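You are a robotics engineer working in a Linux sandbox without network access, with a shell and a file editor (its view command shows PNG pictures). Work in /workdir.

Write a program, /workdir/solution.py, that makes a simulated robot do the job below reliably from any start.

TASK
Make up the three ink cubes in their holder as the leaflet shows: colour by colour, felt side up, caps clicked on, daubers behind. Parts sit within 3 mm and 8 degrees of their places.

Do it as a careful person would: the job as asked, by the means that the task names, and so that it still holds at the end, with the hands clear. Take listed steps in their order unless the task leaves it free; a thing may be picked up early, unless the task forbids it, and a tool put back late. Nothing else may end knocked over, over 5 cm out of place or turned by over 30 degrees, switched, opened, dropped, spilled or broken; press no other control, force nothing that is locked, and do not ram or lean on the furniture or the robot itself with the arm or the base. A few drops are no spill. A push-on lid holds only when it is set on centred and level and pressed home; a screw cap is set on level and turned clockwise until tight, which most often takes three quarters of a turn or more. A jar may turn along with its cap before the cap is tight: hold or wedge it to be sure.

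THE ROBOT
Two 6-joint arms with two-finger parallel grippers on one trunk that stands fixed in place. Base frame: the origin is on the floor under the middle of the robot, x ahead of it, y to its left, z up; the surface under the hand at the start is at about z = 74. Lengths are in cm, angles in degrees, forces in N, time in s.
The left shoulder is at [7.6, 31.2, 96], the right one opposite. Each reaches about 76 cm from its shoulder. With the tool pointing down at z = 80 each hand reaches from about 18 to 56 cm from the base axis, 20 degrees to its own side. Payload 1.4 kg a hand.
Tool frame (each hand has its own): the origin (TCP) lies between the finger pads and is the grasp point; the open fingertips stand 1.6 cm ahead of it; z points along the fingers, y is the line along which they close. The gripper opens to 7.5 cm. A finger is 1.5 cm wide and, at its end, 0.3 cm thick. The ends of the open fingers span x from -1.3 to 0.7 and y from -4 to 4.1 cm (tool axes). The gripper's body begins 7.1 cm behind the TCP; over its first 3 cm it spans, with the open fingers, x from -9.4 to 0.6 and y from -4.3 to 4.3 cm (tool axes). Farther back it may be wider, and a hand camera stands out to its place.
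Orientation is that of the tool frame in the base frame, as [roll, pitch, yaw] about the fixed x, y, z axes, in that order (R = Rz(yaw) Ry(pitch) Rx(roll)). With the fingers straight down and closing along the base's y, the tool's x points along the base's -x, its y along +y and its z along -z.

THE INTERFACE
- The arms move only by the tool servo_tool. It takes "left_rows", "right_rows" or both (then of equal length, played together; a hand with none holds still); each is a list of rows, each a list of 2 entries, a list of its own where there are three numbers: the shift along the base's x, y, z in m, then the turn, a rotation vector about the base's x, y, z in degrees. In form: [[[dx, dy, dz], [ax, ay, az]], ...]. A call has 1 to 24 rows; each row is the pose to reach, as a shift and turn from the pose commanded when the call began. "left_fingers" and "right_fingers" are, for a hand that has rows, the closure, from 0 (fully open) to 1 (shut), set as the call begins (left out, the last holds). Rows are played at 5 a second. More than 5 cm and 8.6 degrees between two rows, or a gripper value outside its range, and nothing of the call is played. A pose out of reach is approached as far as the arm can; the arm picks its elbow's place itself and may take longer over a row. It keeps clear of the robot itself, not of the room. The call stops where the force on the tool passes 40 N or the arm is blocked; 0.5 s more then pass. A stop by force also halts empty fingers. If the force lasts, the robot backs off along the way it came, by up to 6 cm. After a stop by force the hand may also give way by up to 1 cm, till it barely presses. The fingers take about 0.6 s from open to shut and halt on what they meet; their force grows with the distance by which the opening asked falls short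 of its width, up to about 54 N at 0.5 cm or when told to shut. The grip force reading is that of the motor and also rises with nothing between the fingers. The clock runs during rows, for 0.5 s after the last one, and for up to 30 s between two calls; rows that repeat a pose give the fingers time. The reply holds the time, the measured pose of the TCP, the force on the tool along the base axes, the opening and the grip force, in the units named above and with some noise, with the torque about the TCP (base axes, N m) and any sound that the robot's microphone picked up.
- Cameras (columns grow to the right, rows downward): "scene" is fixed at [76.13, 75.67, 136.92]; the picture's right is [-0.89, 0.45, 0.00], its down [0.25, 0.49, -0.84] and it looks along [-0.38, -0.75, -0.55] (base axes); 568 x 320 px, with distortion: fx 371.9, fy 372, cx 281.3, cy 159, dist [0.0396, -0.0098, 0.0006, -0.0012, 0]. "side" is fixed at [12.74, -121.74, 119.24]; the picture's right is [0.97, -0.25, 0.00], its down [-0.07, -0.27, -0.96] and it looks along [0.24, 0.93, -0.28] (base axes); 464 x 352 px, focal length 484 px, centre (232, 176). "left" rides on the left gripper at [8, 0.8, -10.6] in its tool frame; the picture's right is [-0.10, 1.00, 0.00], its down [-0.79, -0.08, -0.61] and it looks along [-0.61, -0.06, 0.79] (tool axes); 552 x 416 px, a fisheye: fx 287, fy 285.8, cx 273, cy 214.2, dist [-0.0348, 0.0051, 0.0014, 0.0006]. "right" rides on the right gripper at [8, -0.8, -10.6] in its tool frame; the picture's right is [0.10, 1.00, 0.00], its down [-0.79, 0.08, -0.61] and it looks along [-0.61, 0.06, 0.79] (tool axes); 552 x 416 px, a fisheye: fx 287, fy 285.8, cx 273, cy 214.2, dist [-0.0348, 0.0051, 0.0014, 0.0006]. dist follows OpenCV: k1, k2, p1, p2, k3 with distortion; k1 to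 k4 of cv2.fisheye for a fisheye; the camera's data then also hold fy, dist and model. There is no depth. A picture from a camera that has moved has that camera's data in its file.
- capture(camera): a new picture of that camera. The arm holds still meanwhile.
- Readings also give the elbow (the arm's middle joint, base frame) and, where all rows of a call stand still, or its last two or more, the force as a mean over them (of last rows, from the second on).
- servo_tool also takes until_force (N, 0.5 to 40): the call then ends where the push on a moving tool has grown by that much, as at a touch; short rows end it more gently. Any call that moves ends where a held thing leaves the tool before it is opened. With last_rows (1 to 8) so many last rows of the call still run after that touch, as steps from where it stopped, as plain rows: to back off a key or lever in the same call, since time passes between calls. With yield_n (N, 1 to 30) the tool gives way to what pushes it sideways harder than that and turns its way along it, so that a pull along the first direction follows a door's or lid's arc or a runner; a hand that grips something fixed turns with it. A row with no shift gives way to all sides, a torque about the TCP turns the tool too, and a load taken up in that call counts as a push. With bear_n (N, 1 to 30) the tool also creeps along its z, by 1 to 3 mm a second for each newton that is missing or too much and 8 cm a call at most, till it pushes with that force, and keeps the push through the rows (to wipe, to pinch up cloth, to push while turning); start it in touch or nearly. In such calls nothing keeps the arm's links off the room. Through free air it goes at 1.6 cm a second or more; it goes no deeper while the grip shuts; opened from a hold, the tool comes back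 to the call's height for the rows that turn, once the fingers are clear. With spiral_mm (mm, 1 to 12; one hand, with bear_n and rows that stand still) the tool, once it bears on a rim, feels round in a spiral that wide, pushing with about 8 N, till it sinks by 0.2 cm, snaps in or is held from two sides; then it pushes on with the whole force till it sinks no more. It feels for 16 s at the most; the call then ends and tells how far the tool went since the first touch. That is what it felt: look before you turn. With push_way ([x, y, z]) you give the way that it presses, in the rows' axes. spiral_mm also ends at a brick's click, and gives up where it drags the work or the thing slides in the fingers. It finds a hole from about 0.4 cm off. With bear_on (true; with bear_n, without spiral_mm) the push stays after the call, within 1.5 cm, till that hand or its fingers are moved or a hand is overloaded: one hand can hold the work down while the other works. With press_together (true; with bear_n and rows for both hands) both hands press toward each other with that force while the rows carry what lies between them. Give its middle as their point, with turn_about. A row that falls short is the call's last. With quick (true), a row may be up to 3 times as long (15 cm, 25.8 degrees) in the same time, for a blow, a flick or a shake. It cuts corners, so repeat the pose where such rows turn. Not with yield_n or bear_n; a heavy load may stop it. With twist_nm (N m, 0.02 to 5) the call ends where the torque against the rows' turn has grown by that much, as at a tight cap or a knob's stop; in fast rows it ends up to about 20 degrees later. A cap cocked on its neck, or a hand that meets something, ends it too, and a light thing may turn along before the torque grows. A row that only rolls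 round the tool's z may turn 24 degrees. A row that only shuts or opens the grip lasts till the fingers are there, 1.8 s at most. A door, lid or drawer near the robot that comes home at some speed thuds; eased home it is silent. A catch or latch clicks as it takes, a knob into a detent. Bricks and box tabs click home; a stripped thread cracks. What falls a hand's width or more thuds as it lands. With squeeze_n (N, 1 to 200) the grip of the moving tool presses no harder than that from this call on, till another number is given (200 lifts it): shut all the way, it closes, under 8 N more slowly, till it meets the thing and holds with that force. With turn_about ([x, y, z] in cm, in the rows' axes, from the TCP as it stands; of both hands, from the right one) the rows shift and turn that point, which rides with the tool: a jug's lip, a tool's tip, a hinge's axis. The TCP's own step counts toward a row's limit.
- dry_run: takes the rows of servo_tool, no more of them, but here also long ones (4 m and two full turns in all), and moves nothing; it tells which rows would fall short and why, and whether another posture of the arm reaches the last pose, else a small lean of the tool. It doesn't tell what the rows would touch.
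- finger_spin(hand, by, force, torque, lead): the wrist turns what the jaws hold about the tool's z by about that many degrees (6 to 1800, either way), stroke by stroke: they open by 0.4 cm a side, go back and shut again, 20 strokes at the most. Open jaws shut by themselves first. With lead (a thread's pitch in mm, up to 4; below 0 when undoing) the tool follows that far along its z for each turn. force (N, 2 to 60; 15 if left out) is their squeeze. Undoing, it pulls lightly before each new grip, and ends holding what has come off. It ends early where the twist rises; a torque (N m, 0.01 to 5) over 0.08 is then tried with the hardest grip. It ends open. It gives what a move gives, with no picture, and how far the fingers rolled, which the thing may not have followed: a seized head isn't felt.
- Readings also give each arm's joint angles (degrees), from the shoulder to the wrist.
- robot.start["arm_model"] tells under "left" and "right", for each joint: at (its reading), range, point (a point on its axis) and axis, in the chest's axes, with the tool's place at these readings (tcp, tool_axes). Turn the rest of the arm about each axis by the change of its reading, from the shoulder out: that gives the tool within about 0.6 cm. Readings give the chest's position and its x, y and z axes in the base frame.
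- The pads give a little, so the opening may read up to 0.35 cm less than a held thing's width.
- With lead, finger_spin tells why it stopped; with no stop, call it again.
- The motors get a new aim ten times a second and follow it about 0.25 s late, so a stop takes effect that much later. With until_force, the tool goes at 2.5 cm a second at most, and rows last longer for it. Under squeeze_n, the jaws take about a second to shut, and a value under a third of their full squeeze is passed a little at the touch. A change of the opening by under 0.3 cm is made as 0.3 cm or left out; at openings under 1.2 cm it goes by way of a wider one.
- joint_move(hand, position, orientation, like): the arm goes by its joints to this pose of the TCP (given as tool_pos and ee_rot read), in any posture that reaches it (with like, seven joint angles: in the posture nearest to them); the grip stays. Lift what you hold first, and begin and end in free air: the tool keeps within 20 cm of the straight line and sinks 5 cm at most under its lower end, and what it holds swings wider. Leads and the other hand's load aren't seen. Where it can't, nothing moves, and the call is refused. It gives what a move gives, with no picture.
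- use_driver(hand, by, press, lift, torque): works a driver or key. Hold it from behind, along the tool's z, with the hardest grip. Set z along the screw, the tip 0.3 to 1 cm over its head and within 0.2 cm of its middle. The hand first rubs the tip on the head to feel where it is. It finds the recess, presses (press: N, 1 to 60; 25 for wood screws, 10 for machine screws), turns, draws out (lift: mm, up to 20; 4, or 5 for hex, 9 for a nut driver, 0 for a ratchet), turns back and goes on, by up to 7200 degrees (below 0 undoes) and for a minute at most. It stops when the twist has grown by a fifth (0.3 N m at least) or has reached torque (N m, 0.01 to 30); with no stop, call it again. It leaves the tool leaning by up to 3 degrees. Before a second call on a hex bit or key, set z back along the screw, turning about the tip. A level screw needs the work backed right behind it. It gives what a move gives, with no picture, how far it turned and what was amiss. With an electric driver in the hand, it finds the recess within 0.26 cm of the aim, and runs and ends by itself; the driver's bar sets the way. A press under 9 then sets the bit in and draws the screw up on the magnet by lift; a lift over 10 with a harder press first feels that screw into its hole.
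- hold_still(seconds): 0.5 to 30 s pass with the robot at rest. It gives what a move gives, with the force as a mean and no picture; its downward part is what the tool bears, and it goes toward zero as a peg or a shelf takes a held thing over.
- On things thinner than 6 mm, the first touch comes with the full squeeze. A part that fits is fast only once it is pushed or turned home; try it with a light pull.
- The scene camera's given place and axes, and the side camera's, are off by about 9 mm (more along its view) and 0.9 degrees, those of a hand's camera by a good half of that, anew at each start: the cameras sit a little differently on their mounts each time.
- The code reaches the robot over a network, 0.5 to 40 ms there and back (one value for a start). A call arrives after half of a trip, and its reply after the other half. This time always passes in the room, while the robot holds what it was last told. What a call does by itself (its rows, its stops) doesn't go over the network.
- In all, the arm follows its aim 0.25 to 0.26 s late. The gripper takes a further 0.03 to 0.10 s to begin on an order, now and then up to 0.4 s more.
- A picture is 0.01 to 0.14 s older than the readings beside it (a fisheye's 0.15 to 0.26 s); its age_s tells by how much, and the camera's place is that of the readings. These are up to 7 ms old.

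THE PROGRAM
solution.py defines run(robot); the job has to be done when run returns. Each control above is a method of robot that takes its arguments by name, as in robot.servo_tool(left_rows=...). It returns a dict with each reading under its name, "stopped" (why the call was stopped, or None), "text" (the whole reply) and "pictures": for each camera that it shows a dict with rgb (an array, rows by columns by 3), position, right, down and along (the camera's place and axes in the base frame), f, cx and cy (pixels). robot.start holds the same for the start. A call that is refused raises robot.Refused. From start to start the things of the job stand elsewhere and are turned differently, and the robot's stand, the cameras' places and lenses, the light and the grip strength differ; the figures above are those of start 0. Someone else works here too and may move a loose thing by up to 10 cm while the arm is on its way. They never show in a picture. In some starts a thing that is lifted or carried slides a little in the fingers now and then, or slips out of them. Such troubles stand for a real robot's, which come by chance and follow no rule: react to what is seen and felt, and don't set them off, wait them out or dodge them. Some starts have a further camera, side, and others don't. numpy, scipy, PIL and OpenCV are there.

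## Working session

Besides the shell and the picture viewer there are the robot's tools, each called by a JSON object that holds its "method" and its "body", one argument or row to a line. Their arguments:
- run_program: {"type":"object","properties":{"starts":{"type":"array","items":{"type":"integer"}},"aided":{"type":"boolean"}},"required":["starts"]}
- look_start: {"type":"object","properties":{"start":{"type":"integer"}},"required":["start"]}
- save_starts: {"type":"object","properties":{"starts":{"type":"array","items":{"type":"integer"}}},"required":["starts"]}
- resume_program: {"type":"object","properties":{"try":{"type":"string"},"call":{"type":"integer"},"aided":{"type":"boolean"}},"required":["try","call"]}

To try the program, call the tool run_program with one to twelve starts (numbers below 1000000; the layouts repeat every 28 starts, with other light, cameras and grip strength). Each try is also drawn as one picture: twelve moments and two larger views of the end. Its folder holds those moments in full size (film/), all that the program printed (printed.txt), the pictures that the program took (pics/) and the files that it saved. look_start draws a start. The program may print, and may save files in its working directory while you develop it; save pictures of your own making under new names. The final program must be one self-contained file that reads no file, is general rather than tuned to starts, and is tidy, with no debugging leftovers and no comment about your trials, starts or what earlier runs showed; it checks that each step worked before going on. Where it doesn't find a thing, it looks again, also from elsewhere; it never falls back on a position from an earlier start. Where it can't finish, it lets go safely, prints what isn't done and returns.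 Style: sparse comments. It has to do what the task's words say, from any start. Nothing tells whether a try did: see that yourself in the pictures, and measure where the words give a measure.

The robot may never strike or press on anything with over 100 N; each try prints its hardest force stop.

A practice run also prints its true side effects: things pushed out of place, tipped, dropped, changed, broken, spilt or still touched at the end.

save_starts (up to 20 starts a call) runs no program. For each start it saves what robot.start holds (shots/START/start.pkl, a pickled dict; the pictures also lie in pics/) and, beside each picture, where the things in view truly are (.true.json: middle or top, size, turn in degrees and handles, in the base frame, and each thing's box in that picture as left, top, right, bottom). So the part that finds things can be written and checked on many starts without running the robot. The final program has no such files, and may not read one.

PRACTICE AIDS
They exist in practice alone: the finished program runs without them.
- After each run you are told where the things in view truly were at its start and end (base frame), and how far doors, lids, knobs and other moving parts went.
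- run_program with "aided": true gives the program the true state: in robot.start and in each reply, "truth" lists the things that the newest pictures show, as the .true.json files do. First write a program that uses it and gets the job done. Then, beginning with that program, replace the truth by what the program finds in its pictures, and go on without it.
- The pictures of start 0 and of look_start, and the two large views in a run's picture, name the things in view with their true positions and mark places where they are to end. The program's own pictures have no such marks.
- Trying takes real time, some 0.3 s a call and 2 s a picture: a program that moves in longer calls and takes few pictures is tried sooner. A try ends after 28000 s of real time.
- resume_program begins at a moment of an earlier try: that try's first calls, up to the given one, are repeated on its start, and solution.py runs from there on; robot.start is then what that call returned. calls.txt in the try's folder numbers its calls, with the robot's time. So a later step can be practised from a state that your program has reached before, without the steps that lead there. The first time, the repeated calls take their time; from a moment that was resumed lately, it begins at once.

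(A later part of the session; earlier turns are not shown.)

```bash
cd /workdir; mkdir -p tmp; cat > tmp/mont.py <<'E'
import pickle, numpy as np, cv2, sys
def load(s): return pickle.load(open(f'shots/{s}/start.pkl','rb'))
cam=sys.argv[1]; out=sys.argv[2]; ss=list(map(int,sys.argv[3:]))
ims=[]
for s in ss:
    d=load(s)
    if cam in d['pictures']:
        im=d['pictures'][cam]['rgb'][:,:,::-1].copy()
        cv2.putText(im,str(s),(5,20),0,0.7,(0,0,255),2)
        ims.append(im)
while len(ims)%3: ims.append(ims[0]*0)
cv2.imwrite(out,np.vstack([np.hstack(ims[i:i+3]) for i in range(0,len(ims),3)]))
E
python3 tmp/mont.py scene tmp/m1.png 0 1 2 3 4 5 6 7 8 9 10 11; python3 tmp/mont.py side tmp/m2.png 0 1 2 3 4 5 6 7 8 9 10 11
python3 - <<'E'
import pickle,json,glob
for s in range(40):
    d=pickle.load(open(f'shots/{s}/start.pkl','rb'))
    th={}
    for f in glob.glob(f'shots/{s}/pics/*.true.json'):
        for t in json.load(open(f))['things']: th[t['name']]=t
    print(s,list(d['pictures']),d['left_tool_pos'],d['right_tool_pos'],d['pictures']['scene']['position'],len(th))
    if s<30:
      for n in sorted(th): t=th[n]; print('    ',n,t['centre'],t['size'],t['yaw'],t['tilt'],t['foot_top_z'])
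E
```

```text
0 ['scene', 'right', 'left', 'side'] [24.84, 47.83, 99.99] [27.37, -44.5, 101.21] [ 76.13  75.67 136.92] 12
     orange cube base [42.3, -41.5, 75.0] [4.0, 4.0, 2.1] 44.0 0 [74.0, 76.1]
     orange cube cap [42.1, 14.6, 74.8] [4.0, 4.0, 1.6] -79.0 0 [74.0, 75.6]
     orange felt insert [57.5, -22.2, 74.7] [2.8, 2.8, 1.5] 8.0 0 [74.0, 75.5]
     orange ink dauber [49.3, 17.0, 76.4] [2.2, 2.2, 4.8] -2.0 0 [74.0, 78.7]
     purple cube base [35.8, 19.8, 75.0] [4.0, 4.0, 2.1] -6.0 0 [74.0, 76.1]
     purple cube cap [33.5, -18.5, 74.8] [4.0, 4.0, 1.6] -119.0 0 [74.0, 75.6]
     purple felt insert [45.5, 26.5, 74.7] [2.8, 2.8, 1.5] 116.0 0 [74.0, 75.5]
     purple ink dauber [54.3, -27.4, 76.4] [2.2, 2.2, 4.8] -81.0 0 [74.0, 78.7]
     teal cube base [53.1, 30.2, 75.0] [4.0, 4.0, 2.1] 111.0 0 [74.0, 76.1]
     teal cube cap [57.3, 17.1, 74.8] [4.0, 4.0, 1.6] -111.0 0 [74.0, 75.6]
     teal felt insert [39.7, 6.7, 74.7] [2.8, 2.8, 1.5] -32.0 0 [74.0, 75.5]
     teal ink dauber [58.4, -9.1, 76.4] [2.2, 2.2, 4.8] 4.0 0 [74.0, 78.7]
1 ['scene', 'right', 'left', 'side'] [30.25, 14.08, 102.15] [25.67, -46.35, 99.4] [ 27.44 -64.77 168.23] 12
     orange cube base [41.8, -20.1, 75.0] [4.0, 4.0, 2.1] -89.0 0 [74.0, 76.1]
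     orange cube cap [47.0, 24.3, 74.8] [4.0, 4.0, 1.6] 18.0 0 [74.0, 75.6]
     orange felt insert [35.5, -29.7, 74.7] [2.8, 2.8, 1.5] -42.0 0 [74.0, 75.5]
     orange ink dauber [44.5, 11.5, 76.4] [2.2, 2.2, 4.8] -102.0 0 [74.0, 78.7]
     purple cube base [41.1, -5.8, 75.0] [4.0, 4.0, 2.1] -51.0 0 [74.0, 76.1]
     purple cube cap [42.5, -13.1, 74.8] [4.0, 4.0, 1.6] -101.0 0 [74.0, 75.6]
     purple felt insert [77.8, 29.7, 74.7] [2.8, 2.8, 1.5] 9.0 0 [74.0, 75.5]
     purple ink dauber [53.1, -32.8, 76.4] [2.2, 2.2, 4.8] -166.0 0 [74.0, 78.7]
     teal cube base [41.3, 2.7, 75.0] [4.0, 4.0, 2.1] -30.0 0 [74.0, 76.1]
     teal cube cap [54.6, 24.7, 74.8] [4.0, 4.0, 1.6] 88.0 0 [74.0, 75.6]
     teal felt insert [61.9, -15.7, 74.7] [2.8, 2.8, 1.5] -62.0 0 [74.0, 75.5]
     teal ink dauber [58.7, -26.6, 76.4] [2.2, 2.2, 4.8] 17.0 0 [74.0, 78.7]
2 ['scene', 'right', 'left', 'side'] [30.63, 13.52, 96.01] [31.09, -11.81, 95.99] [  19.18 -111.03  166.33] 12
     orange cube base [25.6, -12.3, 75.0] [4.0, 4.0, 2.1] 101.0 0 [74.0, 76.1]
     orange cube cap [37.2, 8.0, 74.8] [4.0, 4.0, 1.6] 117.0 0 [74.0, 75.6]
     orange felt insert [47.4, -43.8, 74.7] [2.8, 2.8, 1.5] -120.0 0 [74.0, 75.5]
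     orange ink dauber [60.6, 10.1, 76.4] [2.2, 2.2, 4.8] -79.0 0 [74.0, 78.7]
     purple cube base [54.4, 11.9, 75.0] [4.0, 4.0, 2.1] 31.0 0 [74.0, 76.1]
     purple cube cap [36.3, -19.3, 74.8] [4.0, 4.0, 1.6] 90.0 0 [74.0, 75.6]
     purple felt insert [60.5, -1.7, 74.7] [2.8, 2.8, 1.5] 106.0 0 [74.0, 75.5]
     purple ink dauber [58.5, -25.6, 76.4] [2.2, 2.2, 4.8] 132.0 0 [74.0, 78.7]
     teal cube base [29.7, -0.6, 75.0] [4.0, 4.0, 2.1] 53.0 0 [74.0, 76.1]
     teal cube cap [58.9, 20.5, 74.8] [4.0, 4.0, 1.6] -69.0 0 [74.0, 75.6]
     teal felt insert [49.0, -25.2, 74.7] [2.8, 2.8, 1.5] -71.0 0 [74.0, 75.5]
     teal ink dauber [57.2, -8.9, 76.4] [2.2, 2.2, 4.8] 8.0 0 [74.0, 78.7]
3 ['scene', 'right', 'left', 'side'] [30.75, 24.87, 96.01] [30.55, -38.22, 95.58] [ 35.79  86.24 141.57] 12
     orange cube base [63.6, -19.6, 75.0] [4.0, 4.0, 2.1] -53.0 0 [74.0, 76.1]
     orange cube cap [51.1, 38.6, 74.8] [4.0, 4.0, 1.6] -91.0 0 [74.0, 75.6]
     orange felt insert [61.2, 1.3, 74.7] [2.8, 2.8, 1.5] 166.0 0 [74.0, 75.5]
     orange ink dauber [66.9, 41.7, 76.4] [2.2, 2.2, 4.8] 94.0 0 [74.0, 78.7]
     purple cube base [42.4, 32.8, 75.0] [4.0, 4.0, 2.1] -123.0 0 [74.0, 76.1]
     purple cube cap [45.9, 7.0, 74.8] [4.0, 4.0, 1.6] -75.0 0 [74.0, 75.6]
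     purple felt insert [40.3, 44.8, 74.7] [2.8, 2.8, 1.5] -135.0 0 [74.0, 75.5]
     purple ink dauber [47.0, -7.4, 76.4] [2.2, 2.2, 4.8] -72.0 0 [74.0, 78.7]
     teal cube base [41.3, 23.3, 75.0] [4.0, 4.0, 2.1] 145.0 0 [74.0, 76.1]
     teal cube cap [62.4, 47.7, 74.8] [4.0, 4.0, 1.6] 178.0 0 [74.0, 75.6]
     teal felt insert [66.5, -1.7, 74.7] [2.8, 2.8, 1.5] -129.0 0 [74.0, 75.5]
     teal ink dauber [45.1, 15.2, 76.4] [2.2, 2.2, 4.8] 103.0 0 [74.0, 78.7]
4 ['scene', 'right', 'left', 'side'] [31.69, 23.47, 102.39] [29.93, -39.73, 95.69] [ 41.18  73.05 143.27] 12
     orange cube base [31.4, 3.0, 75.0] [4.0, 4.0, 2.1] -74.0 0 [74.0, 76.1]
     orange cube cap [51.8, 22.1, 74.8] [4.0, 4.0, 1.6] -91.0 0 [74.0, 75.6]
     orange felt insert [62.3, -20.0, 74.7] [2.8, 2.8, 1.5] -44.0 0 [74.0, 75.5]
     orange ink dauber [51.7, 31.2, 76.4] [2.2, 2.2, 4.8] -70.0 0 [74.0, 78.7]
     purple cube base [30.9, 25.9, 75.0] [4.0, 4.0, 2.1] 85.0 0 [74.0, 76.1]
     purple cube cap [48.9, -17.7, 74.8] [4.0, 4.0, 1.6] -78.0 0 [74.0, 75.6]
     purple felt insert [57.8, -2.4, 74.7] [2.8, 2.8, 1.5] 159.0 0 [74.0, 75.5]
     purple ink dauber [48.0, -31.7, 76.4] [2.2, 2.2, 4.8] -58.0 0 [74.0, 78.7]
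     teal cube base [60.7, 17.1, 75.0] [4.0, 4.0, 2.1] -36.0 0 [74.0, 76.1]
     teal cube cap [63.7, 30.3, 74.8] [4.0, 4.0, 1.6] -109.0 0 [74.0, 75.6]
     teal felt insert [43.8, -23.4, 74.7] [2.8, 2.8, 1.5] 105.0 0 [74.0, 75.5]
     teal ink dauber [56.2, -7.2, 76.4] [2.2, 2.2, 4.8] -113.0 0 [74.0, 78.7]
5 ['scene', 'right', 'left', 'side'] [32.32, 8.38, 96.03] [32.25, -22.95, 98.26] [ -4.16 -81.33 134.54] 12
     orange cube base [40.2, -13.5, 75.0] [4.0, 4.0, 2.1] 119.0 0 [74.0, 76.1]
     orange cube cap [37.0, 1.1, 74.8] [4.0, 4.0, 1.6] -119.0 0 [74.0, 75.6]
     orange felt insert [61.2, -25.5, 74.7] [2.8, 2.8, 1.5] 76.0 0 [74.0, 75.5]
     orange ink dauber [60.6, 1.2, 76.4] [2.2, 2.2, 4.8] -95.0 0 [74.0, 78.7]
     purple cube base [53.6, 6.5, 75.0] [4.0, 4.0, 2.1] -47.0 0 [74.0, 76.1]
     purple cube cap [40.9, -37.0, 74.8] [4.0, 4.0, 1.6] -72.0 0 [74.0, 75.6]
     purple felt insert [61.4, -18.4, 74.7] [2.8, 2.8, 1.5] -155.0 0 [74.0, 75.5]
     purple ink dauber [49.9, -47.6, 76.4] [2.2, 2.2, 4.8] -60.0 0 [74.0, 78.7]
     teal cube base [32.5, -12.5, 75.0] [4.0, 4.0, 2.1] 42.0 0 [74.0, 76.1]
     teal cube cap [55.1, 13.8, 74.8] [4.0, 4.0, 1.6] 109.0 0 [74.0, 75.6]
     teal felt insert [38.8, -27.2, 74.7] [2.8, 2.8, 1.5] 114.0 0 [74.0, 75.5]
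     teal ink dauber [53.7, -37.7, 76.4] [2.2, 2.2, 4.8] -89.0 0 [74.0, 78.7]
6 ['scene', 'right', 'left', 'side'] [29.93, 40.27, 96.0] [21.06, -51.41, 95.97] [ 23.67 -72.85 156.03] 12
     orange cube base [57.2, -40.0, 75.0] [4.0, 4.0, 2.1] 91.0 0 [74.0, 76.1]
     orange cube cap [38.9, 1.0, 74.8] [4.0, 4.0, 1.6] -77.0 0 [74.0, 75.6]
     orange felt insert [69.7, -41.1, 74.7] [2.8, 2.8, 1.5] 180.0 0 [74.0, 75.5]
     orange ink dauber [55.2, 12.1, 76.4] [2.2, 2.2, 4.8] -80.0 0 [74.0, 78.7]
     purple cube base [43.7, -18.7, 75.0] [4.0, 4.0, 2.1] 69.0 0 [74.0, 76.1]
     purple cube cap [51.8, -30.2, 74.8] [4.0, 4.0, 1.6] -89.0 0 [74.0, 75.6]
     purple felt insert [64.3, -14.9, 74.7] [2.8, 2.8, 1.5] -123.0 0 [74.0, 75.5]
     purple ink dauber [47.6, -42.4, 76.4] [2.2, 2.2, 4.8] -98.0 0 [74.0, 78.7]
     teal cube base [47.6, 4.3, 75.0] [4.0, 4.0, 2.1] -127.0 0 [74.0, 76.1]
     teal cube cap [58.0, 18.2, 74.8] [4.0, 4.0, 1.6] -88.0 0 [74.0, 75.6]
     teal felt insert [62.1, -24.8, 74.7] [2.8, 2.8, 1.5] -166.0 0 [74.0, 75.5]
     teal ink dauber [62.1, -34.6, 76.4] [2.2, 2.2, 4.8] -67.0 0 [74.0, 78.7]
7 ['scene', 'right', 'left', 'side'] [31.34, 11.3, 96.02] [30.13, -14.32, 102.43] [ 52.34  66.62 140.55] 12
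     orange cube base [52.3, -46.3, 75.0] [4.0, 4.0, 2.1] -156.0 0 [74.0, 76.1]
     orange cube cap [37.8, 3.9, 74.8] [4.0, 4.0, 1.6] -144.0 0 [74.0, 75.6]
     orange felt insert [69.9, -41.0, 74.7] [2.8, 2.8, 1.5] -64.0 0 [74.0, 75.5]
     orange ink dauber [45.4, 4.3, 76.4] [2.2, 2.2, 4.8] -109.0 0 [74.0, 78.7]
     purple cube base [76.6, 17.8, 75.0] [4.0, 4.0, 2.1] 9.0 0 [74.0, 76.1]
     purple cube cap [43.0, -25.4, 74.8] [4.0, 4.0, 1.6] -93.0 0 [74.0, 75.6]
     purple felt insert [51.8, 23.6, 74.7] [2.8, 2.8, 1.5] -149.0 0 [74.0, 75.5]
     purple ink dauber [52.9, -33.7, 76.4] [2.2, 2.2, 4.8] -69.0 0 [74.0, 78.7]
     teal cube base [41.9, 12.7, 75.0] [4.0, 4.0, 2.1] 35.0 0 [74.0, 76.1]
     teal cube cap [66.9, 16.9, 74.8] [4.0, 4.0, 1.6] 66.0 0 [74.0, 75.6]
     teal felt insert [53.2, -39.9, 74.7] [2.8, 2.8, 1.5] 99.0 0 [74.0, 75.5]
     teal ink dauber [57.1, -30.7, 76.4] [2.2, 2.2, 4.8] -96.0 0 [74.0, 78.7]
8 ['scene', 'right', 'left', 'side'] [28.32, 17.41, 102.5] [28.46, -42.62, 95.76] [ 59.07 -71.09 147.35] 12
     orange cube base [47.8, -39.4, 75.0] [4.0, 4.0, 2.1] -4.0 0 [74.0, 76.1]
     orange cube cap [39.7, 31.3, 74.8] [4.0, 4.0, 1.6] 66.0 0 [74.0, 75.6]
     orange felt insert [41.0, -3.9, 74.7] [2.8, 2.8, 1.5] -165.0 0 [74.0, 75.5]
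     orange ink dauber [53.2, 29.0, 76.4] [2.2, 2.2, 4.8] -124.0 0 [74.0, 78.7]
     purple cube base [44.5, 20.6, 75.0] [4.0, 4.0, 2.1] 49.0 0 [74.0, 76.1]
     purple cube cap [41.7, -21.9, 74.8] [4.0, 4.0, 1.6] -53.0 0 [74.0, 75.6]
     purple felt insert [60.0, 1.8, 74.7] [2.8, 2.8, 1.5] 153.0 0 [74.0, 75.5]
     purple ink dauber [35.3, -18.4, 76.4] [2.2, 2.2, 4.8] 64.0 0 [74.0, 78.7]
     teal cube base [31.6, 22.4, 75.0] [4.0, 4.0, 2.1] 90.0 0 [74.0, 76.1]
     teal cube cap [64.8, 21.3, 74.8] [4.0, 4.0, 1.6] -118.0 0 [74.0, 75.6]
     teal felt insert [54.4, -17.4, 74.7] [2.8, 2.8, 1.5] -94.0 0 [74.0, 75.5]
     teal ink dauber [61.9, -5.1, 76.4] [2.2, 2.2, 4.8] -96.0 0 [74.0, 78.7]
9 ['scene', 'right', 'left', 'side'] [35.46, 17.51, 96.0] [26.64, -5.91, 95.98] [ 11.85 -82.35 138.8 ] 12
     orange cube base [51.9, -40.3, 75.0] [4.0, 4.0, 2.1] 144.0 0 [74.0, 76.1]
     orange cube cap [48.2, 31.6, 74.8] [4.0, 4.0, 1.6] -93.0 0 [74.0, 75.6]
     orange felt insert [62.0, -18.5, 74.7] [2.8, 2.8, 1.5] -47.0 0 [74.0, 75.5]
     orange ink dauber [52.7, 25.4, 76.4] [2.2, 2.2, 4.8] 173.0 0 [74.0, 78.7]
     purple cube base [24.9, 20.5, 75.0] [4.0, 4.0, 2.1] 0.0 0 [74.0, 76.1]
     purple cube cap [45.7, -22.6, 74.8] [4.0, 4.0, 1.6] -86.0 0 [74.0, 75.6]
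     purple felt insert [57.9, 5.1, 74.7] [2.8, 2.8, 1.5] 84.0 0 [74.0, 75.5]
     purple ink dauber [31.8, -18.4, 76.4] [2.2, 2.2, 4.8] -85.0 0 [74.0, 78.7]
     teal cube base [40.9, 13.2, 75.0] [4.0, 4.0, 2.1] 50.0 0 [74.0, 76.1]
     teal cube cap [58.4, 30.9, 74.8] [4.0, 4.0, 1.6] 75.0 0 [74.0, 75.6]
     teal felt insert [31.2, -4.8, 74.7] [2.8, 2.8, 1.5] 24.0 0 [74.0, 75.5]
     teal ink dauber [53.4, -20.9, 76.4] [2.2, 2.2, 4.8] -68.0 0 [74.0, 78.7]
10 ['scene', 'right', 'left', 'side'] [30.41, 13.87, 96.04] [31.19, -11.79, 95.99] [ 72.47 -77.22 190.87] 12
     orange cube base [55.8, -41.8, 75.0] [4.0, 4.0, 2.1] -126.0 0 [74.0, 76.1]
     orange cube cap [58.9, 19.7, 74.8] [4.0, 4.0, 1.6] -87.0 0 [74.0, 75.6]
     orange felt insert [68.4, -30.0, 74.7] [2.8, 2.8, 1.5] 72.0 0 [74.0, 75.5]
     orange ink dauber [40.6, 24.6, 76.4] [2.2, 2.2, 4.8] -119.0 0 [74.0, 78.7]
     purple cube base [42.0, 15.8, 75.0] [4.0, 4.0, 2.1] 154.0 0 [74.0, 76.1]
     purple cube cap [38.8, -10.6, 74.8] [4.0, 4.0, 1.6] -49.0 0 [74.0, 75.6]
     purple felt insert [59.2, -5.6, 74.7] [2.8, 2.8, 1.5] 128.0 0 [74.0, 75.5]
     purple ink dauber [43.1, -27.1, 76.4] [2.2, 2.2, 4.8] -125.0 0 [74.0, 78.7]
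     teal cube base [37.7, 32.7, 75.0] [4.0, 4.0, 2.1] 32.0 0 [74.0, 76.1]
     teal cube cap [68.4, 26.3, 74.8] [4.0, 4.0, 1.6] -120.0 0 [74.0, 75.6]
     teal felt insert [59.4, 1.5, 74.7] [2.8, 2.8, 1.5] 92.0 0 [74.0, 75.5]
     teal ink dauber [55.0, -19.4, 76.4] [2.2, 2.2, 4.8] 180.0 0 [74.0, 78.7]
11 ['scene', 'right', 'left', 'side'] [27.11, 3.38, 99.29] [32.81, -21.82, 98.99] [ 29.02 -90.56 135.87] 12
     orange cube base [58.2, -38.8, 75.0] [4.0, 4.0, 2.1] -155.0 0 [74.0, 76.1]
     orange cube cap [52.8, 9.3, 74.8] [4.0, 4.0, 1.6] -114.0 0 [74.0, 75.6]
     orange felt insert [66.8, -23.1, 74.7] [2.8, 2.8, 1.5] -180.0 0 [74.0, 75.5]
     orange ink dauber [65.1, 7.9, 76.4] [2.2, 2.2, 4.8] -94.0 0 [74.0, 78.7]
     purple cube base [57.8, -7.0, 75.0] [4.0, 4.0, 2.1] -58.0 0 [74.0, 76.1]
     purple cube cap [47.7, -33.0, 74.8] [4.0, 4.0, 1.6] 104.0 0 [74.0, 75.6]
     purple felt insert [56.7, -21.4, 74.7] [2.8, 2.8, 1.5] 12.0 0 [74.0, 75.5]
     purple ink dauber [47.7, -44.1, 76.4] [2.2, 2.2, 4.8] -63.0 0 [74.0, 78.7]
     teal cube base [32.6, -4.5, 75.0] [4.0, 4.0, 2.1] 127.0 0 [74.0, 76.1]
     teal cube cap [65.9, 17.2, 74.8] [4.0, 4.0, 1.6] 76.0 0 [74.0, 75.6]
     teal felt insert [40.9, -15.3, 74.7] [2.8, 2.8, 1.5] 162.0 0 [74.0, 75.5]
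     teal ink dauber [58.2, -32.8, 76.4] [2.2, 2.2, 4.8] 179.0 0 [74.0, 78.7]
12 ['scene', 'right', 'left', 'side'] [27.18, 45.33, 95.94] [29.98, -14.34, 96.01] [ 48.54 -72.62 146.98] 12
     orange cube base [59.3, -39.1, 75.0] [4.0, 4.0, 2.1] 21.0 0 [74.0, 76.1]
     orange cube cap [39.1, 26.2, 74.8] [4.0, 4.0, 1.6] -117.0 0 [74.0, 75.6]
     orange felt insert [43.2, -24.2, 74.7] [2.8, 2.8, 1.5] 81.0 0 [74.0, 75.5]
     orange ink dauber [53.9, 24.2, 76.4] [2.2, 2.2, 4.8] -76.0 0 [74.0, 78.7]
     purple cube base [40.2, -8.9, 75.0] [4.0, 4.0, 2.1] 147.0 0 [74.0, 76.1]
     purple cube cap [33.0, -18.8, 74.8] [4.0, 4.0, 1.6] -118.0 0 [74.0, 75.6]
     purple felt insert [48.7, 26.8, 74.7] [2.8, 2.8, 1.5] -141.0 0 [74.0, 75.5]
     purple ink dauber [36.0, -32.0, 76.4] [2.2, 2.2, 4.8] -74.0 0 [74.0, 78.7]
     teal cube base [55.4, 12.9, 75.0] [4.0, 4.0, 2.1] 24.0 0 [74.0, 76.1]
     teal cube cap [63.2, 19.8, 74.8] [4.0, 4.0, 1.6] -84.0 0 [74.0, 75.6]
     teal felt insert [60.0, -11.3, 74.7] [2.8, 2.8, 1.5] 88.0 0 [74.0, 75.5]
     teal ink dauber [58.5, -19.1, 76.4] [2.2, 2.2, 4.8] -51.0 0 [74.0, 78.7]
13 ['scene', 'right', 'left', 'side'] [30.48, 13.75, 101.36] [30.22, -14.17, 96.01] [ 27.45 -79.33 146.24] 12
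     orange cube base [36.2, -21.5, 75.0] [4.0, 4.0, 2.1] -35.0 0 [74.0, 76.1]
     orange cube cap [51.0, 18.3, 74.8] [4.0, 4.0, 1.6] -54.0 0 [74.0, 75.6]
     orange felt insert [58.6, -46.5, 74.7] [2.8, 2.8, 1.5] 1.0 0 [74.0, 75.5]
     orange ink dauber [64.7, 2.1, 76.4] [2.2, 2.2, 4.8] -127.0 0 [74.0, 78.7]
     purple cube base [57.9, 2.3, 75.0] [4.0, 4.0, 2.1] -126.0 0 [74.0, 76.1]
     purple cube cap [40.7, -34.3, 74.8] [4.0, 4.0, 1.6] -92.0 0 [74.0, 75.6]
     purple felt insert [62.9, -7.1, 74.7] [2.8, 2.8, 1.5] -44.0 0 [74.0, 75.5]
     purple ink dauber [39.4, -28.9, 76.4] [2.2, 2.2, 4.8] 66.0 0 [74.0, 78.7]
     teal cube base [40.3, 22.0, 75.0] [4.0, 4.0, 2.1] 22.0 0 [74.0, 76.1]
     teal cube cap [50.3, 2.3, 74.8] [4.0, 4.0, 1.6] -108.0 0 [74.0, 75.6]
     teal felt insert [48.0, -45.1, 74.7] [2.8, 2.8, 1.5] -144.0 0 [74.0, 75.5]
     teal ink dauber [48.6, -37.5, 76.4] [2.2, 2.2, 4.8] -77.0 0 [74.0, 78.7]
14 ['scene', 'right', 'left', 'side'] [32.03, 9.46, 96.0] [30.86, -12.57, 99.93] [ 76.83 -38.77 160.98] 12
     orange cube base [30.3, -27.3, 75.0] [4.0, 4.0, 2.1] 36.0 0 [74.0, 76.1]
     orange cube cap [50.8, 23.6, 74.8] [4.0, 4.0, 1.6] -90.0 0 [74.0, 75.6]
     orange felt insert [50.6, -31.7, 74.7] [2.8, 2.8, 1.5] 27.0 0 [74.0, 75.5]
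     orange ink dauber [42.0, 16.0, 76.4] [2.2, 2.2, 4.8] -88.0 0 [74.0, 78.7]
< truncated lines 188-218 >
...0 0 [74.0, 76.1]
     teal cube cap [62.1, 12.0, 74.8] [4.0, 4.0, 1.6] -51.0 0 [74.0, 75.6]
     teal felt insert [58.7, -20.0, 74.7] [2.8, 2.8, 1.5] -71.0 0 [74.0, 75.5]
     teal ink dauber [65.1, -21.2, 76.4] [2.2, 2.2, 4.8] -103.0 0 [74.0, 78.7]
17 ['scene', 'right', 'left', 'side'] [30.26, 14.24, 95.98] [27.27, -44.72, 95.88] [ 34.    76.28 140.09] 12
     orange cube base [59.4, -26.5, 75.0] [4.0, 4.0, 2.1] 78.0 0 [74.0, 76.1]
     orange cube cap [39.7, 16.9, 74.8] [4.0, 4.0, 1.6] -68.0 0 [74.0, 75.6]
     orange felt insert [58.3, 1.4, 74.7] [2.8, 2.8, 1.5] 122.0 0 [74.0, 75.5]
     orange ink dauber [49.1, 23.0, 76.4] [2.2, 2.2, 4.8] -110.0 0 [74.0, 78.7]
     purple cube base [39.3, -3.2, 75.0] [4.0, 4.0, 2.1] 65.0 0 [74.0, 76.1]
     purple cube cap [42.2, -19.4, 74.8] [4.0, 4.0, 1.6] -122.0 0 [74.0, 75.6]
     purple felt insert [35.7, 8.5, 74.7] [2.8, 2.8, 1.5] -180.0 0 [74.0, 75.5]
     purple ink dauber [37.8, -36.7, 76.4] [2.2, 2.2, 4.8] -22.0 0 [74.0, 78.7]
     teal cube base [57.3, 36.4, 75.0] [4.0, 4.0, 2.1] 161.0 0 [74.0, 76.1]
     teal cube cap [68.4, 18.3, 74.8] [4.0, 4.0, 1.6] -65.0 0 [74.0, 75.6]
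     teal felt insert [45.5, -33.7, 74.7] [2.8, 2.8, 1.5] 123.0 0 [74.0, 75.5]
     teal ink dauber [53.5, -20.8, 76.4] [2.2, 2.2, 4.8] -104.0 0 [74.0, 78.7]
18 ['scene', 'right', 'left', 'side'] [35.35, 17.85, 95.9] [28.08, -43.27, 95.71] [ 85.89  33.62 158.67] 12
     orange cube base [63.6, -15.5, 75.0] [4.0, 4.0, 2.1] -26.0 0 [74.0, 76.1]
     orange cube cap [41.8, 14.5, 74.8] [4.0, 4.0, 1.6] 96.0 0 [74.0, 75.6]
     orange felt insert [53.5, -32.2, 74.7] [2.8, 2.8, 1.5] 14.0 0 [74.0, 75.5]
     orange ink dauber [61.4, 16.6, 76.4] [2.2, 2.2, 4.8] -55.0 0 [74.0, 78.7]
     purple cube base [55.5, 13.0, 75.0] [4.0, 4.0, 2.1] -120.0 0 [74.0, 76.1]
     purple cube cap [48.4, -23.1, 74.8] [4.0, 4.0, 1.6] -76.0 0 [74.0, 75.6]
     purple felt insert [35.1, 10.5, 74.7] [2.8, 2.8, 1.5] 53.0 0 [74.0, 75.5]
     purple ink dauber [34.0, -33.0, 76.4] [2.2, 2.2, 4.8] 104.0 0 [74.0, 78.7]
     teal cube base [57.3, 30.0, 75.0] [4.0, 4.0, 2.1] 92.0 0 [74.0, 76.1]
     teal cube cap [67.2, 9.9, 74.8] [4.0, 4.0, 1.6] -73.0 0 [74.0, 75.6]
     teal felt insert [41.1, -1.1, 74.7] [2.8, 2.8, 1.5] -116.0 0 [74.0, 75.5]
     teal ink dauber [59.1, -7.2, 76.4] [2.2, 2.2, 4.8] -78.0 0 [74.0, 78.7]
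19 ['scene', 'right', 'left', 'side'] [30.45, 13.4, 96.04] [27.39, -44.19, 95.71] [ 71.65  49.44 160.95] 12
     orange cube base [48.5, -41.4, 75.0] [4.0, 4.0, 2.1] 12.0 0 [74.0, 76.1]
     orange cube cap [49.3, 24.9, 74.8] [4.0, 4.0, 1.6] -177.0 0 [74.0, 75.6]
     orange felt insert [63.5, -18.9, 74.7] [2.8, 2.8, 1.5] -78.0 0 [74.0, 75.5]
     orange ink dauber [58.0, 14.1, 76.4] [2.2, 2.2, 4.8] -104.0 0 [74.0, 78.7]
     purple cube base [41.1, 33.9, 75.0] [4.0, 4.0, 2.1] 129.0 0 [74.0, 76.1]
     purple cube cap [49.0, -15.5, 74.8] [4.0, 4.0, 1.6] -97.0 0 [74.0, 75.6]
     purple felt insert [57.1, -10.8, 74.7] [2.8, 2.8, 1.5] 142.0 0 [74.0, 75.5]
     purple ink dauber [38.3, -26.1, 76.4] [2.2, 2.2, 4.8] -162.0 0 [74.0, 78.7]
     teal cube base [62.1, 5.9, 75.0] [4.0, 4.0, 2.1] 64.0 0 [74.0, 76.1]
     teal cube cap [59.9, 22.6, 74.8] [4.0, 4.0, 1.6] -115.0 0 [74.0, 75.6]
     teal felt insert [33.8, 4.0, 74.7] [2.8, 2.8, 1.5] -96.0 0 [74.0, 75.5]
     teal ink dauber [57.5, -18.0, 76.4] [2.2, 2.2, 4.8] -75.0 0 [74.0, 78.7]
20 ['scene', 'right', 'left', 'side'] [36.09, 22.99, 96.0] [27.75, -43.96, 101.48] [ 76.28 -59.42 157.82] 12
     orange cube base [54.3, -37.9, 75.0] [4.0, 4.0, 2.1] 35.0 0 [74.0, 76.1]
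     orange cube cap [37.9, 14.8, 74.8] [4.0, 4.0, 1.6] -152.0 0 [74.0, 75.6]
     orange felt insert [72.5, -38.0, 74.7] [2.8, 2.8, 1.5] -141.0 0 [74.0, 75.5]
     orange ink dauber [45.9, 19.9, 76.4] [2.2, 2.2, 4.8] -119.0 0 [74.0, 78.7]
     purple cube base [46.1, 34.7, 75.0] [4.0, 4.0, 2.1] 106.0 0 [74.0, 76.1]
     purple cube cap [46.7, -17.3, 74.8] [4.0, 4.0, 1.6] -69.0 0 [74.0, 75.6]
     purple felt insert [42.7, -8.4, 74.7] [2.8, 2.8, 1.5] 157.0 0 [74.0, 75.5]
     purple ink dauber [36.7, -21.2, 76.4] [2.2, 2.2, 4.8] -126.0 0 [74.0, 78.7]
     teal cube base [50.5, 14.7, 75.0] [4.0, 4.0, 2.1] -5.0 0 [74.0, 76.1]
     teal cube cap [55.7, 35.4, 74.8] [4.0, 4.0, 1.6] 141.0 0 [74.0, 75.6]
     teal felt insert [36.5, -35.5, 74.7] [2.8, 2.8, 1.5] -32.0 0 [74.0, 75.5]
     teal ink dauber [59.7, -15.3, 76.4] [2.2, 2.2, 4.8] -62.0 0 [74.0, 78.7]
21 ['scene', 'right', 'left', 'side'] [30.09, 14.43, 101.8] [31.3, -11.41, 95.98] [  19.04 -102.92  161.33] 12
     orange cube base [76.4, -28.7, 75.0] [4.0, 4.0, 2.1] 116.0 0 [74.0, 76.1]
     orange cube cap [33.5, 16.9, 74.8] [4.0, 4.0, 1.6] 61.0 0 [74.0, 75.6]
     orange felt insert [24.1, -22.4, 74.7] [2.8, 2.8, 1.5] 150.0 0 [74.0, 75.5]
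     orange ink dauber [52.9, 10.4, 76.4] [2.2, 2.2, 4.8] -101.0 0 [74.0, 78.7]
     purple cube base [39.2, 0.7, 75.0] [4.0, 4.0, 2.1] 75.0 0 [74.0, 76.1]
     purple cube cap [42.6, -25.0, 74.8] [4.0, 4.0, 1.6] -100.0 0 [74.0, 75.6]
     purple felt insert [39.5, 19.0, 74.7] [2.8, 2.8, 1.5] 18.0 0 [74.0, 75.5]
     purple ink dauber [41.9, -36.1, 76.4] [2.2, 2.2, 4.8] -128.0 0 [74.0, 78.7]
     teal cube base [61.4, 29.0, 75.0] [4.0, 4.0, 2.1] -172.0 0 [74.0, 76.1]
     teal cube cap [58.5, 11.0, 74.8] [4.0, 4.0, 1.6] -30.0 0 [74.0, 75.6]
     teal felt insert [59.4, 1.7, 74.7] [2.8, 2.8, 1.5] -167.0 0 [74.0, 75.5]
     teal ink dauber [65.2, -17.0, 76.4] [2.2, 2.2, 4.8] -116.0 0 [74.0, 78.7]
22 ['scene', 'right', 'left', 'side'] [28.09, 43.32, 99.51] [32.26, -22.62, 96.01] [ 17.55  53.11 163.39] 12
     orange cube base [47.3, -40.9, 75.0] [4.0, 4.0, 2.1] -155.0 0 [74.0, 76.1]
     orange cube cap [49.6, 17.1, 74.8] [4.0, 4.0, 1.6] -125.0 0 [74.0, 75.6]
     orange felt insert [53.6, -32.3, 74.7] [2.8, 2.8, 1.5] 40.0 0 [74.0, 75.5]
     orange ink dauber [44.0, 13.6, 76.4] [2.2, 2.2, 4.8] -180.0 0 [74.0, 78.7]
     purple cube base [62.2, -1.8, 75.0] [4.0, 4.0, 2.1] -24.0 0 [74.0, 76.1]
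     purple cube cap [42.7, -27.0, 74.8] [4.0, 4.0, 1.6] -104.0 0 [74.0, 75.6]
     purple felt insert [59.9, 5.4, 74.7] [2.8, 2.8, 1.5] -45.0 0 [74.0, 75.5]
     purple ink dauber [47.5, -32.7, 76.4] [2.2, 2.2, 4.8] -123.0 0 [74.0, 78.7]
     teal cube base [27.8, -1.7, 75.0] [4.0, 4.0, 2.1] -122.0 0 [74.0, 76.1]
     teal cube cap [60.3, 13.1, 74.8] [4.0, 4.0, 1.6] -153.0 0 [74.0, 75.6]
     teal felt insert [29.4, -8.4, 74.7] [2.8, 2.8, 1.5] -36.0 0 [74.0, 75.5]
     teal ink dauber [54.9, -23.0, 76.4] [2.2, 2.2, 4.8] -70.0 0 [74.0, 78.7]
23 ['scene', 'right', 'left', 'side'] [34.33, 19.52, 95.98] [30.97, -12.48, 95.98] [ 75.01  40.47 147.5 ] 12
     orange cube base [60.1, -8.8, 75.0] [4.0, 4.0, 2.1] -8.0 0 [74.0, 76.1]
     orange cube cap [50.9, 12.3, 74.8] [4.0, 4.0, 1.6] -126.0 0 [74.0, 75.6]
     orange felt insert [38.7, -14.9, 74.7] [2.8, 2.8, 1.5] 73.0 0 [74.0, 75.5]
     orange ink dauber [39.5, 18.0, 76.4] [2.2, 2.2, 4.8] -95.0 0 [74.0, 78.7]
     purple cube base [60.5, 12.0, 75.0] [4.0, 4.0, 2.1] -158.0 0 [74.0, 76.1]
     purple cube cap [42.7, -21.9, 74.8] [4.0, 4.0, 1.6] -58.0 0 [74.0, 75.6]
     purple felt insert [39.9, 5.3, 74.7] [2.8, 2.8, 1.5] 74.0 0 [74.0, 75.5]
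     purple ink dauber [41.2, -29.3, 76.4] [2.2, 2.2, 4.8] 47.0 0 [74.0, 78.7]
     teal cube base [38.9, -3.8, 75.0] [4.0, 4.0, 2.1] 178.0 0 [74.0, 76.1]
     teal cube cap [50.0, 21.1, 74.8] [4.0, 4.0, 1.6] -100.0 0 [74.0, 75.6]
     teal felt insert [56.9, -23.1, 74.7] [2.8, 2.8, 1.5] -145.0 0 [74.0, 75.5]
     teal ink dauber [51.1, -22.6, 76.4] [2.2, 2.2, 4.8] -82.0 0 [74.0, 78.7]
24 ['scene', 'right', 'left', 'side'] [30.91, 12.63, 98.52] [26.36, -8.04, 102.24] [ 34.81 -77.42 136.8 ] 12
     orange cube base [25.3, -12.6, 75.0] [4.0, 4.0, 2.1] -16.0 0 [74.0, 76.1]
     orange cube cap [39.5, 23.7, 74.8] [4.0, 4.0, 1.6] -55.0 0 [74.0, 75.6]
     orange felt insert [54.0, -31.1, 74.7] [2.8, 2.8, 1.5] -154.0 0 [74.0, 75.5]
     orange ink dauber [53.1, 30.1, 76.4] [2.2, 2.2, 4.8] 9.0 0 [74.0, 78.7]
     purple cube base [62.5, 9.2, 75.0] [4.0, 4.0, 2.1] -83.0 0 [74.0, 76.1]
     purple cube cap [52.5, -19.6, 74.8] [4.0, 4.0, 1.6] 24.0 0 [74.0, 75.6]
     purple felt insert [60.4, -4.3, 74.7] [2.8, 2.8, 1.5] 56.0 0 [74.0, 75.5]
     purple ink dauber [37.0, -20.9, 76.4] [2.2, 2.2, 4.8] 125.0 0 [74.0, 78.7]
     teal cube base [35.9, -9.3, 75.0] [4.0, 4.0, 2.1] 125.0 0 [74.0, 76.1]
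     teal cube cap [64.0, 25.8, 74.8] [4.0, 4.0, 1.6] -150.0 0 [74.0, 75.6]
     teal felt insert [35.7, 10.0, 74.7] [2.8, 2.8, 1.5] 96.0 0 [74.0, 75.5]
     teal ink dauber [52.0, -11.2, 76.4] [2.2, 2.2, 4.8] -69.0 0 [74.0, 78.7]
25 ['scene', 'right', 'left', 'side'] [31.7, 29.98, 96.04] [29.59, -40.56, 95.7] [ 85.91 -21.52 163.24] 12
     orange cube base [29.4, 4.4, 75.0] [4.0, 4.0, 2.1] -152.0 0 [74.0, 76.1]
     orange cube cap [52.3, 22.7, 74.8] [4.0, 4.0, 1.6] -76.0 0 [74.0, 75.6]
     orange felt insert [59.1, -9.0, 74.7] [2.8, 2.8, 1.5] -77.0 0 [74.0, 75.5]
     orange ink dauber [46.1, 15.7, 76.4] [2.2, 2.2, 4.8] -124.0 0 [74.0, 78.7]
     purple cube base [47.9, 34.9, 75.0] [4.0, 4.0, 2.1] 161.0 0 [74.0, 76.1]
     purple cube cap [39.1, -16.6, 74.8] [4.0, 4.0, 1.6] 70.0 0 [74.0, 75.6]
     purple felt insert [60.7, 0.7, 74.7] [2.8, 2.8, 1.5] -168.0 0 [74.0, 75.5]
     purple ink dauber [31.4, -20.3, 76.4] [2.2, 2.2, 4.8] -69.0 0 [74.0, 78.7]
     teal cube base [36.4, -4.7, 75.0] [4.0, 4.0, 2.1] 177.0 0 [74.0, 76.1]
     teal cube cap [61.8, 18.5, 74.8] [4.0, 4.0, 1.6] 97.0 0 [74.0, 75.6]
     teal felt insert [66.9, -15.9, 74.7] [2.8, 2.8, 1.5] 170.0 0 [74.0, 75.5]
     teal ink dauber [49.4, -23.2, 76.4] [2.2, 2.2, 4.8] -64.0 0 [74.0, 78.7]
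26 ['scene', 'right', 'left', 'side'] [31.86, 9.82, 96.01] [23.4, -48.81, 102.34] [ 43.55 -84.37 144.1 ] 12
     orange cube base [64.0, -39.8, 75.0] [4.0, 4.0, 2.1] 62.0 0 [74.0, 76.1]
     orange cube cap [47.1, 26.6, 74.8] [4.0, 4.0, 1.6] -4.0 0 [74.0, 75.6]
     orange felt insert [42.4, -30.3, 74.7] [2.8, 2.8, 1.5] 170.0 0 [74.0, 75.5]
     orange ink dauber [56.8, 16.2, 76.4] [2.2, 2.2, 4.8] -90.0 0 [74.0, 78.7]
     purple cube base [60.3, -18.8, 75.0] [4.0, 4.0, 2.1] 14.0 0 [74.0, 76.1]
     purple cube cap [33.0, -22.4, 74.8] [4.0, 4.0, 1.6] -79.0 0 [74.0, 75.6]
     purple felt insert [42.1, 12.0, 74.7] [2.8, 2.8, 1.5] -166.0 0 [74.0, 75.5]
     purple ink dauber [51.9, -35.7, 76.4] [2.2, 2.2, 4.8] -119.0 0 [74.0, 78.7]
     teal cube base [59.5, -3.4, 75.0] [4.0, 4.0, 2.1] -167.0 0 [74.0, 76.1]
     teal cube cap [53.9, 22.5, 74.8] [4.0, 4.0, 1.6] -99.0 0 [74.0, 75.6]
     teal felt insert [62.7, -32.5, 74.7] [2.8, 2.8, 1.5] 172.0 0 [74.0, 75.5]
     teal ink dauber [54.9, -23.9, 76.4] [2.2, 2.2, 4.8] -75.0 0 [74.0, 78.7]
27 ['scene', 'right', 'left', 'side'] [32.26, 8.91, 95.97] [24.6, -48.15, 101.67] [ 67.23  99.05 152.13] 12
     orange cube base [74.4, -37.1, 75.0] [4.0, 4.0, 2.1] 43.0 0 [74.0, 76.1]
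     orange cube cap [51.3, 19.9, 74.8] [4.0, 4.0, 1.6] -94.0 0 [74.0, 75.6]
     orange felt insert [36.0, -35.2, 74.7] [2.8, 2.8, 1.5] -89.0 0 [74.0, 75.5]
     orange ink dauber [55.5, 12.4, 76.4] [2.2, 2.2, 4.8] 32.0 0 [74.0, 78.7]
     purple cube base [57.5, -10.0, 75.0] [4.0, 4.0, 2.1] 2.0 0 [74.0, 76.1]
     purple cube cap [51.1, -27.8, 74.8] [4.0, 4.0, 1.6] 177.0 0 [74.0, 75.6]
     purple felt insert [56.2, 29.3, 74.7] [2.8, 2.8, 1.5] 121.0 0 [74.0, 75.5]
     purple ink dauber [52.2, -35.3, 76.4] [2.2, 2.2, 4.8] -80.0 0 [74.0, 78.7]
     teal cube base [30.9, 12.7, 75.0] [4.0, 4.0, 2.1] -48.0 0 [74.0, 76.1]
     teal cube cap [62.2, 12.9, 74.8] [4.0, 4.0, 1.6] 144.0 0 [74.0, 75.6]
     teal felt insert [37.8, -43.5, 74.7] [2.8, 2.8, 1.5] -80.0 0 [74.0, 75.5]
     teal ink dauber [63.8, -18.7, 76.4] [2.2, 2.2, 4.8] -5.0 0 [74.0, 78.7]
28 ['scene', 'right', 'left', 'side'] [24.88, 47.89, 98.16] [31.77, -9.98, 96.0] [ 11.68  51.19 167.26] 12
     orange cube base [42.3, -41.4, 75.0] [4.0, 4.0, 2.1] 44.0 0 [74.0, 76.1]
     orange cube cap [42.0, 14.6, 74.8] [4.0, 4.0, 1.6] -79.0 0 [74.0, 75.6]
     orange felt insert [57.5, -22.2, 74.7] [2.8, 2.8, 1.5] 8.0 0 [74.0, 75.5]
     orange ink dauber [49.3, 17.0, 76.4] [2.2, 2.2, 4.8] -2.0 0 [74.0, 78.7]
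     purple cube base [35.8, 19.8, 75.0] [4.0, 4.0, 2.1] -6.0 0 [74.0, 76.1]
     purple cube cap [33.5, -18.5, 74.8] [4.0, 4.0, 1.6] -119.0 0 [74.0, 75.6]
     purple felt insert [45.5, 26.5, 74.7] [2.8, 2.8, 1.5] 116.0 0 [74.0, 75.5]
     purple ink dauber [54.3, -27.3, 76.4] [2.2, 2.2, 4.8] -81.0 0 [74.0, 78.7]
     teal cube base [53.1, 30.2, 75.0] [4.0, 4.0, 2.1] 111.0 0 [74.0, 76.1]
     teal cube cap [57.3, 17.1, 74.8] [4.0, 4.0, 1.6] -111.0 0 [74.0, 75.6]
     teal felt insert [39.7, 6.7, 74.7] [2.8, 2.8, 1.5] -32.0 0 [74.0, 75.5]
     teal ink dauber [58.4, -9.1, 76.4] [2.2, 2.2, 4.8] 4.0 0 [74.0, 78.7]
29 ['scene', 'right', 'left', 'side'] [26.41, 45.95, 95.83] [35.32, -17.17, 95.99] [ -4.21  55.95 194.64] 12
     orange cube base [41.8, -20.1, 75.0] [4.0, 4.0, 2.1] -89.0 0 [74.0, 76.1]
     orange cube cap [47.0, 24.3, 74.8] [4.0, 4.0, 1.6] 18.0 0 [74.0, 75.6]
     orange felt insert [35.5, -29.7, 74.7] [2.8, 2.8, 1.5] -42.0 0 [74.0, 75.5]
     orange ink dauber [44.5, 11.5, 76.4] [2.2, 2.2, 4.8] -102.0 0 [74.0, 78.7]
     purple cube base [41.1, -5.8, 75.0] [4.0, 4.0, 2.1] -51.0 0 [74.0, 76.1]
     purple cube cap [42.5, -13.1, 74.8] [4.0, 4.0, 1.6] -101.0 0 [74.0, 75.6]
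     purple felt insert [77.8, 29.7, 74.7] [2.8, 2.8, 1.5] 9.0 0 [74.0, 75.5]
     purple ink dauber [53.1, -32.8, 76.4] [2.2, 2.2, 4.8] -166.0 0 [74.0, 78.7]
     teal cube base [41.3, 2.7, 75.0] [4.0, 4.0, 2.1] -30.0 0 [74.0, 76.1]
     teal cube cap [54.6, 24.7, 74.8] [4.0, 4.0, 1.6] 88.0 0 [74.0, 75.6]
     teal felt insert [61.9, -15.7, 74.7] [2.8, 2.8, 1.5] -62.0 0 [74.0, 75.5]
     teal ink dauber [58.7, -26.6, 76.4] [2.2, 2.2, 4.8] 17.0 0 [74.0, 78.7]
30 ['scene', 'right', 'left', 'side'] [30.29, 14.04, 101.35] [26.32, -46.15, 95.8] [ 55.46 -63.2  163.9 ] 12
31 ['scene', 'right', 'left', 'side'] [26.45, 29.25, 98.02] [30.65, -38.29, 95.61] [ 13.66 -47.76 164.02] 12
32 ['scene', 'right', 'left', 'side'] [30.74, 24.63, 102.49] [29.96, -39.78, 95.76] [ 65.28  54.94 158.45] 12
33 ['scene', 'right', 'left', 'side'] [28.24, 42.84, 98.52] [32.45, -22.65, 96.04] [ 21.91  56.94 159.66] 12
34 ['scene', 'right', 'left', 'side'] [29.95, 40.32, 96.03] [30.04, -25.62, 101.13] [ 11.95  52.61 164.31] 12
35 ['scene', 'right', 'left', 'side'] [31.4, 11.14, 96.05] [24.87, -48.31, 95.93] [ 40.48  59.01 151.2 ] 12
36 ['scene', 'right', 'left', 'side'] [29.73, 15.09, 100.44] [28.46, -42.65, 95.86] [ 61.18 -50.58 164.63] 12
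37 ['scene', 'right', 'left', 'side'] [30.15, 14.28, 100.08] [27.92, -43.97, 95.8] [  1.01  69.05 138.78] 12
38 ['scene', 'right', 'left', 'side'] [30.29, 14.12, 99.02] [27.81, -44.11, 95.79] [ 75.28 -69.22 147.36] 12
39 ['scene', 'right', 'left', 'side'] [27.11, 3.38, 96.06] [36.89, -29.15, 95.96] [ 40.55 -91.42 135.86] 12
```

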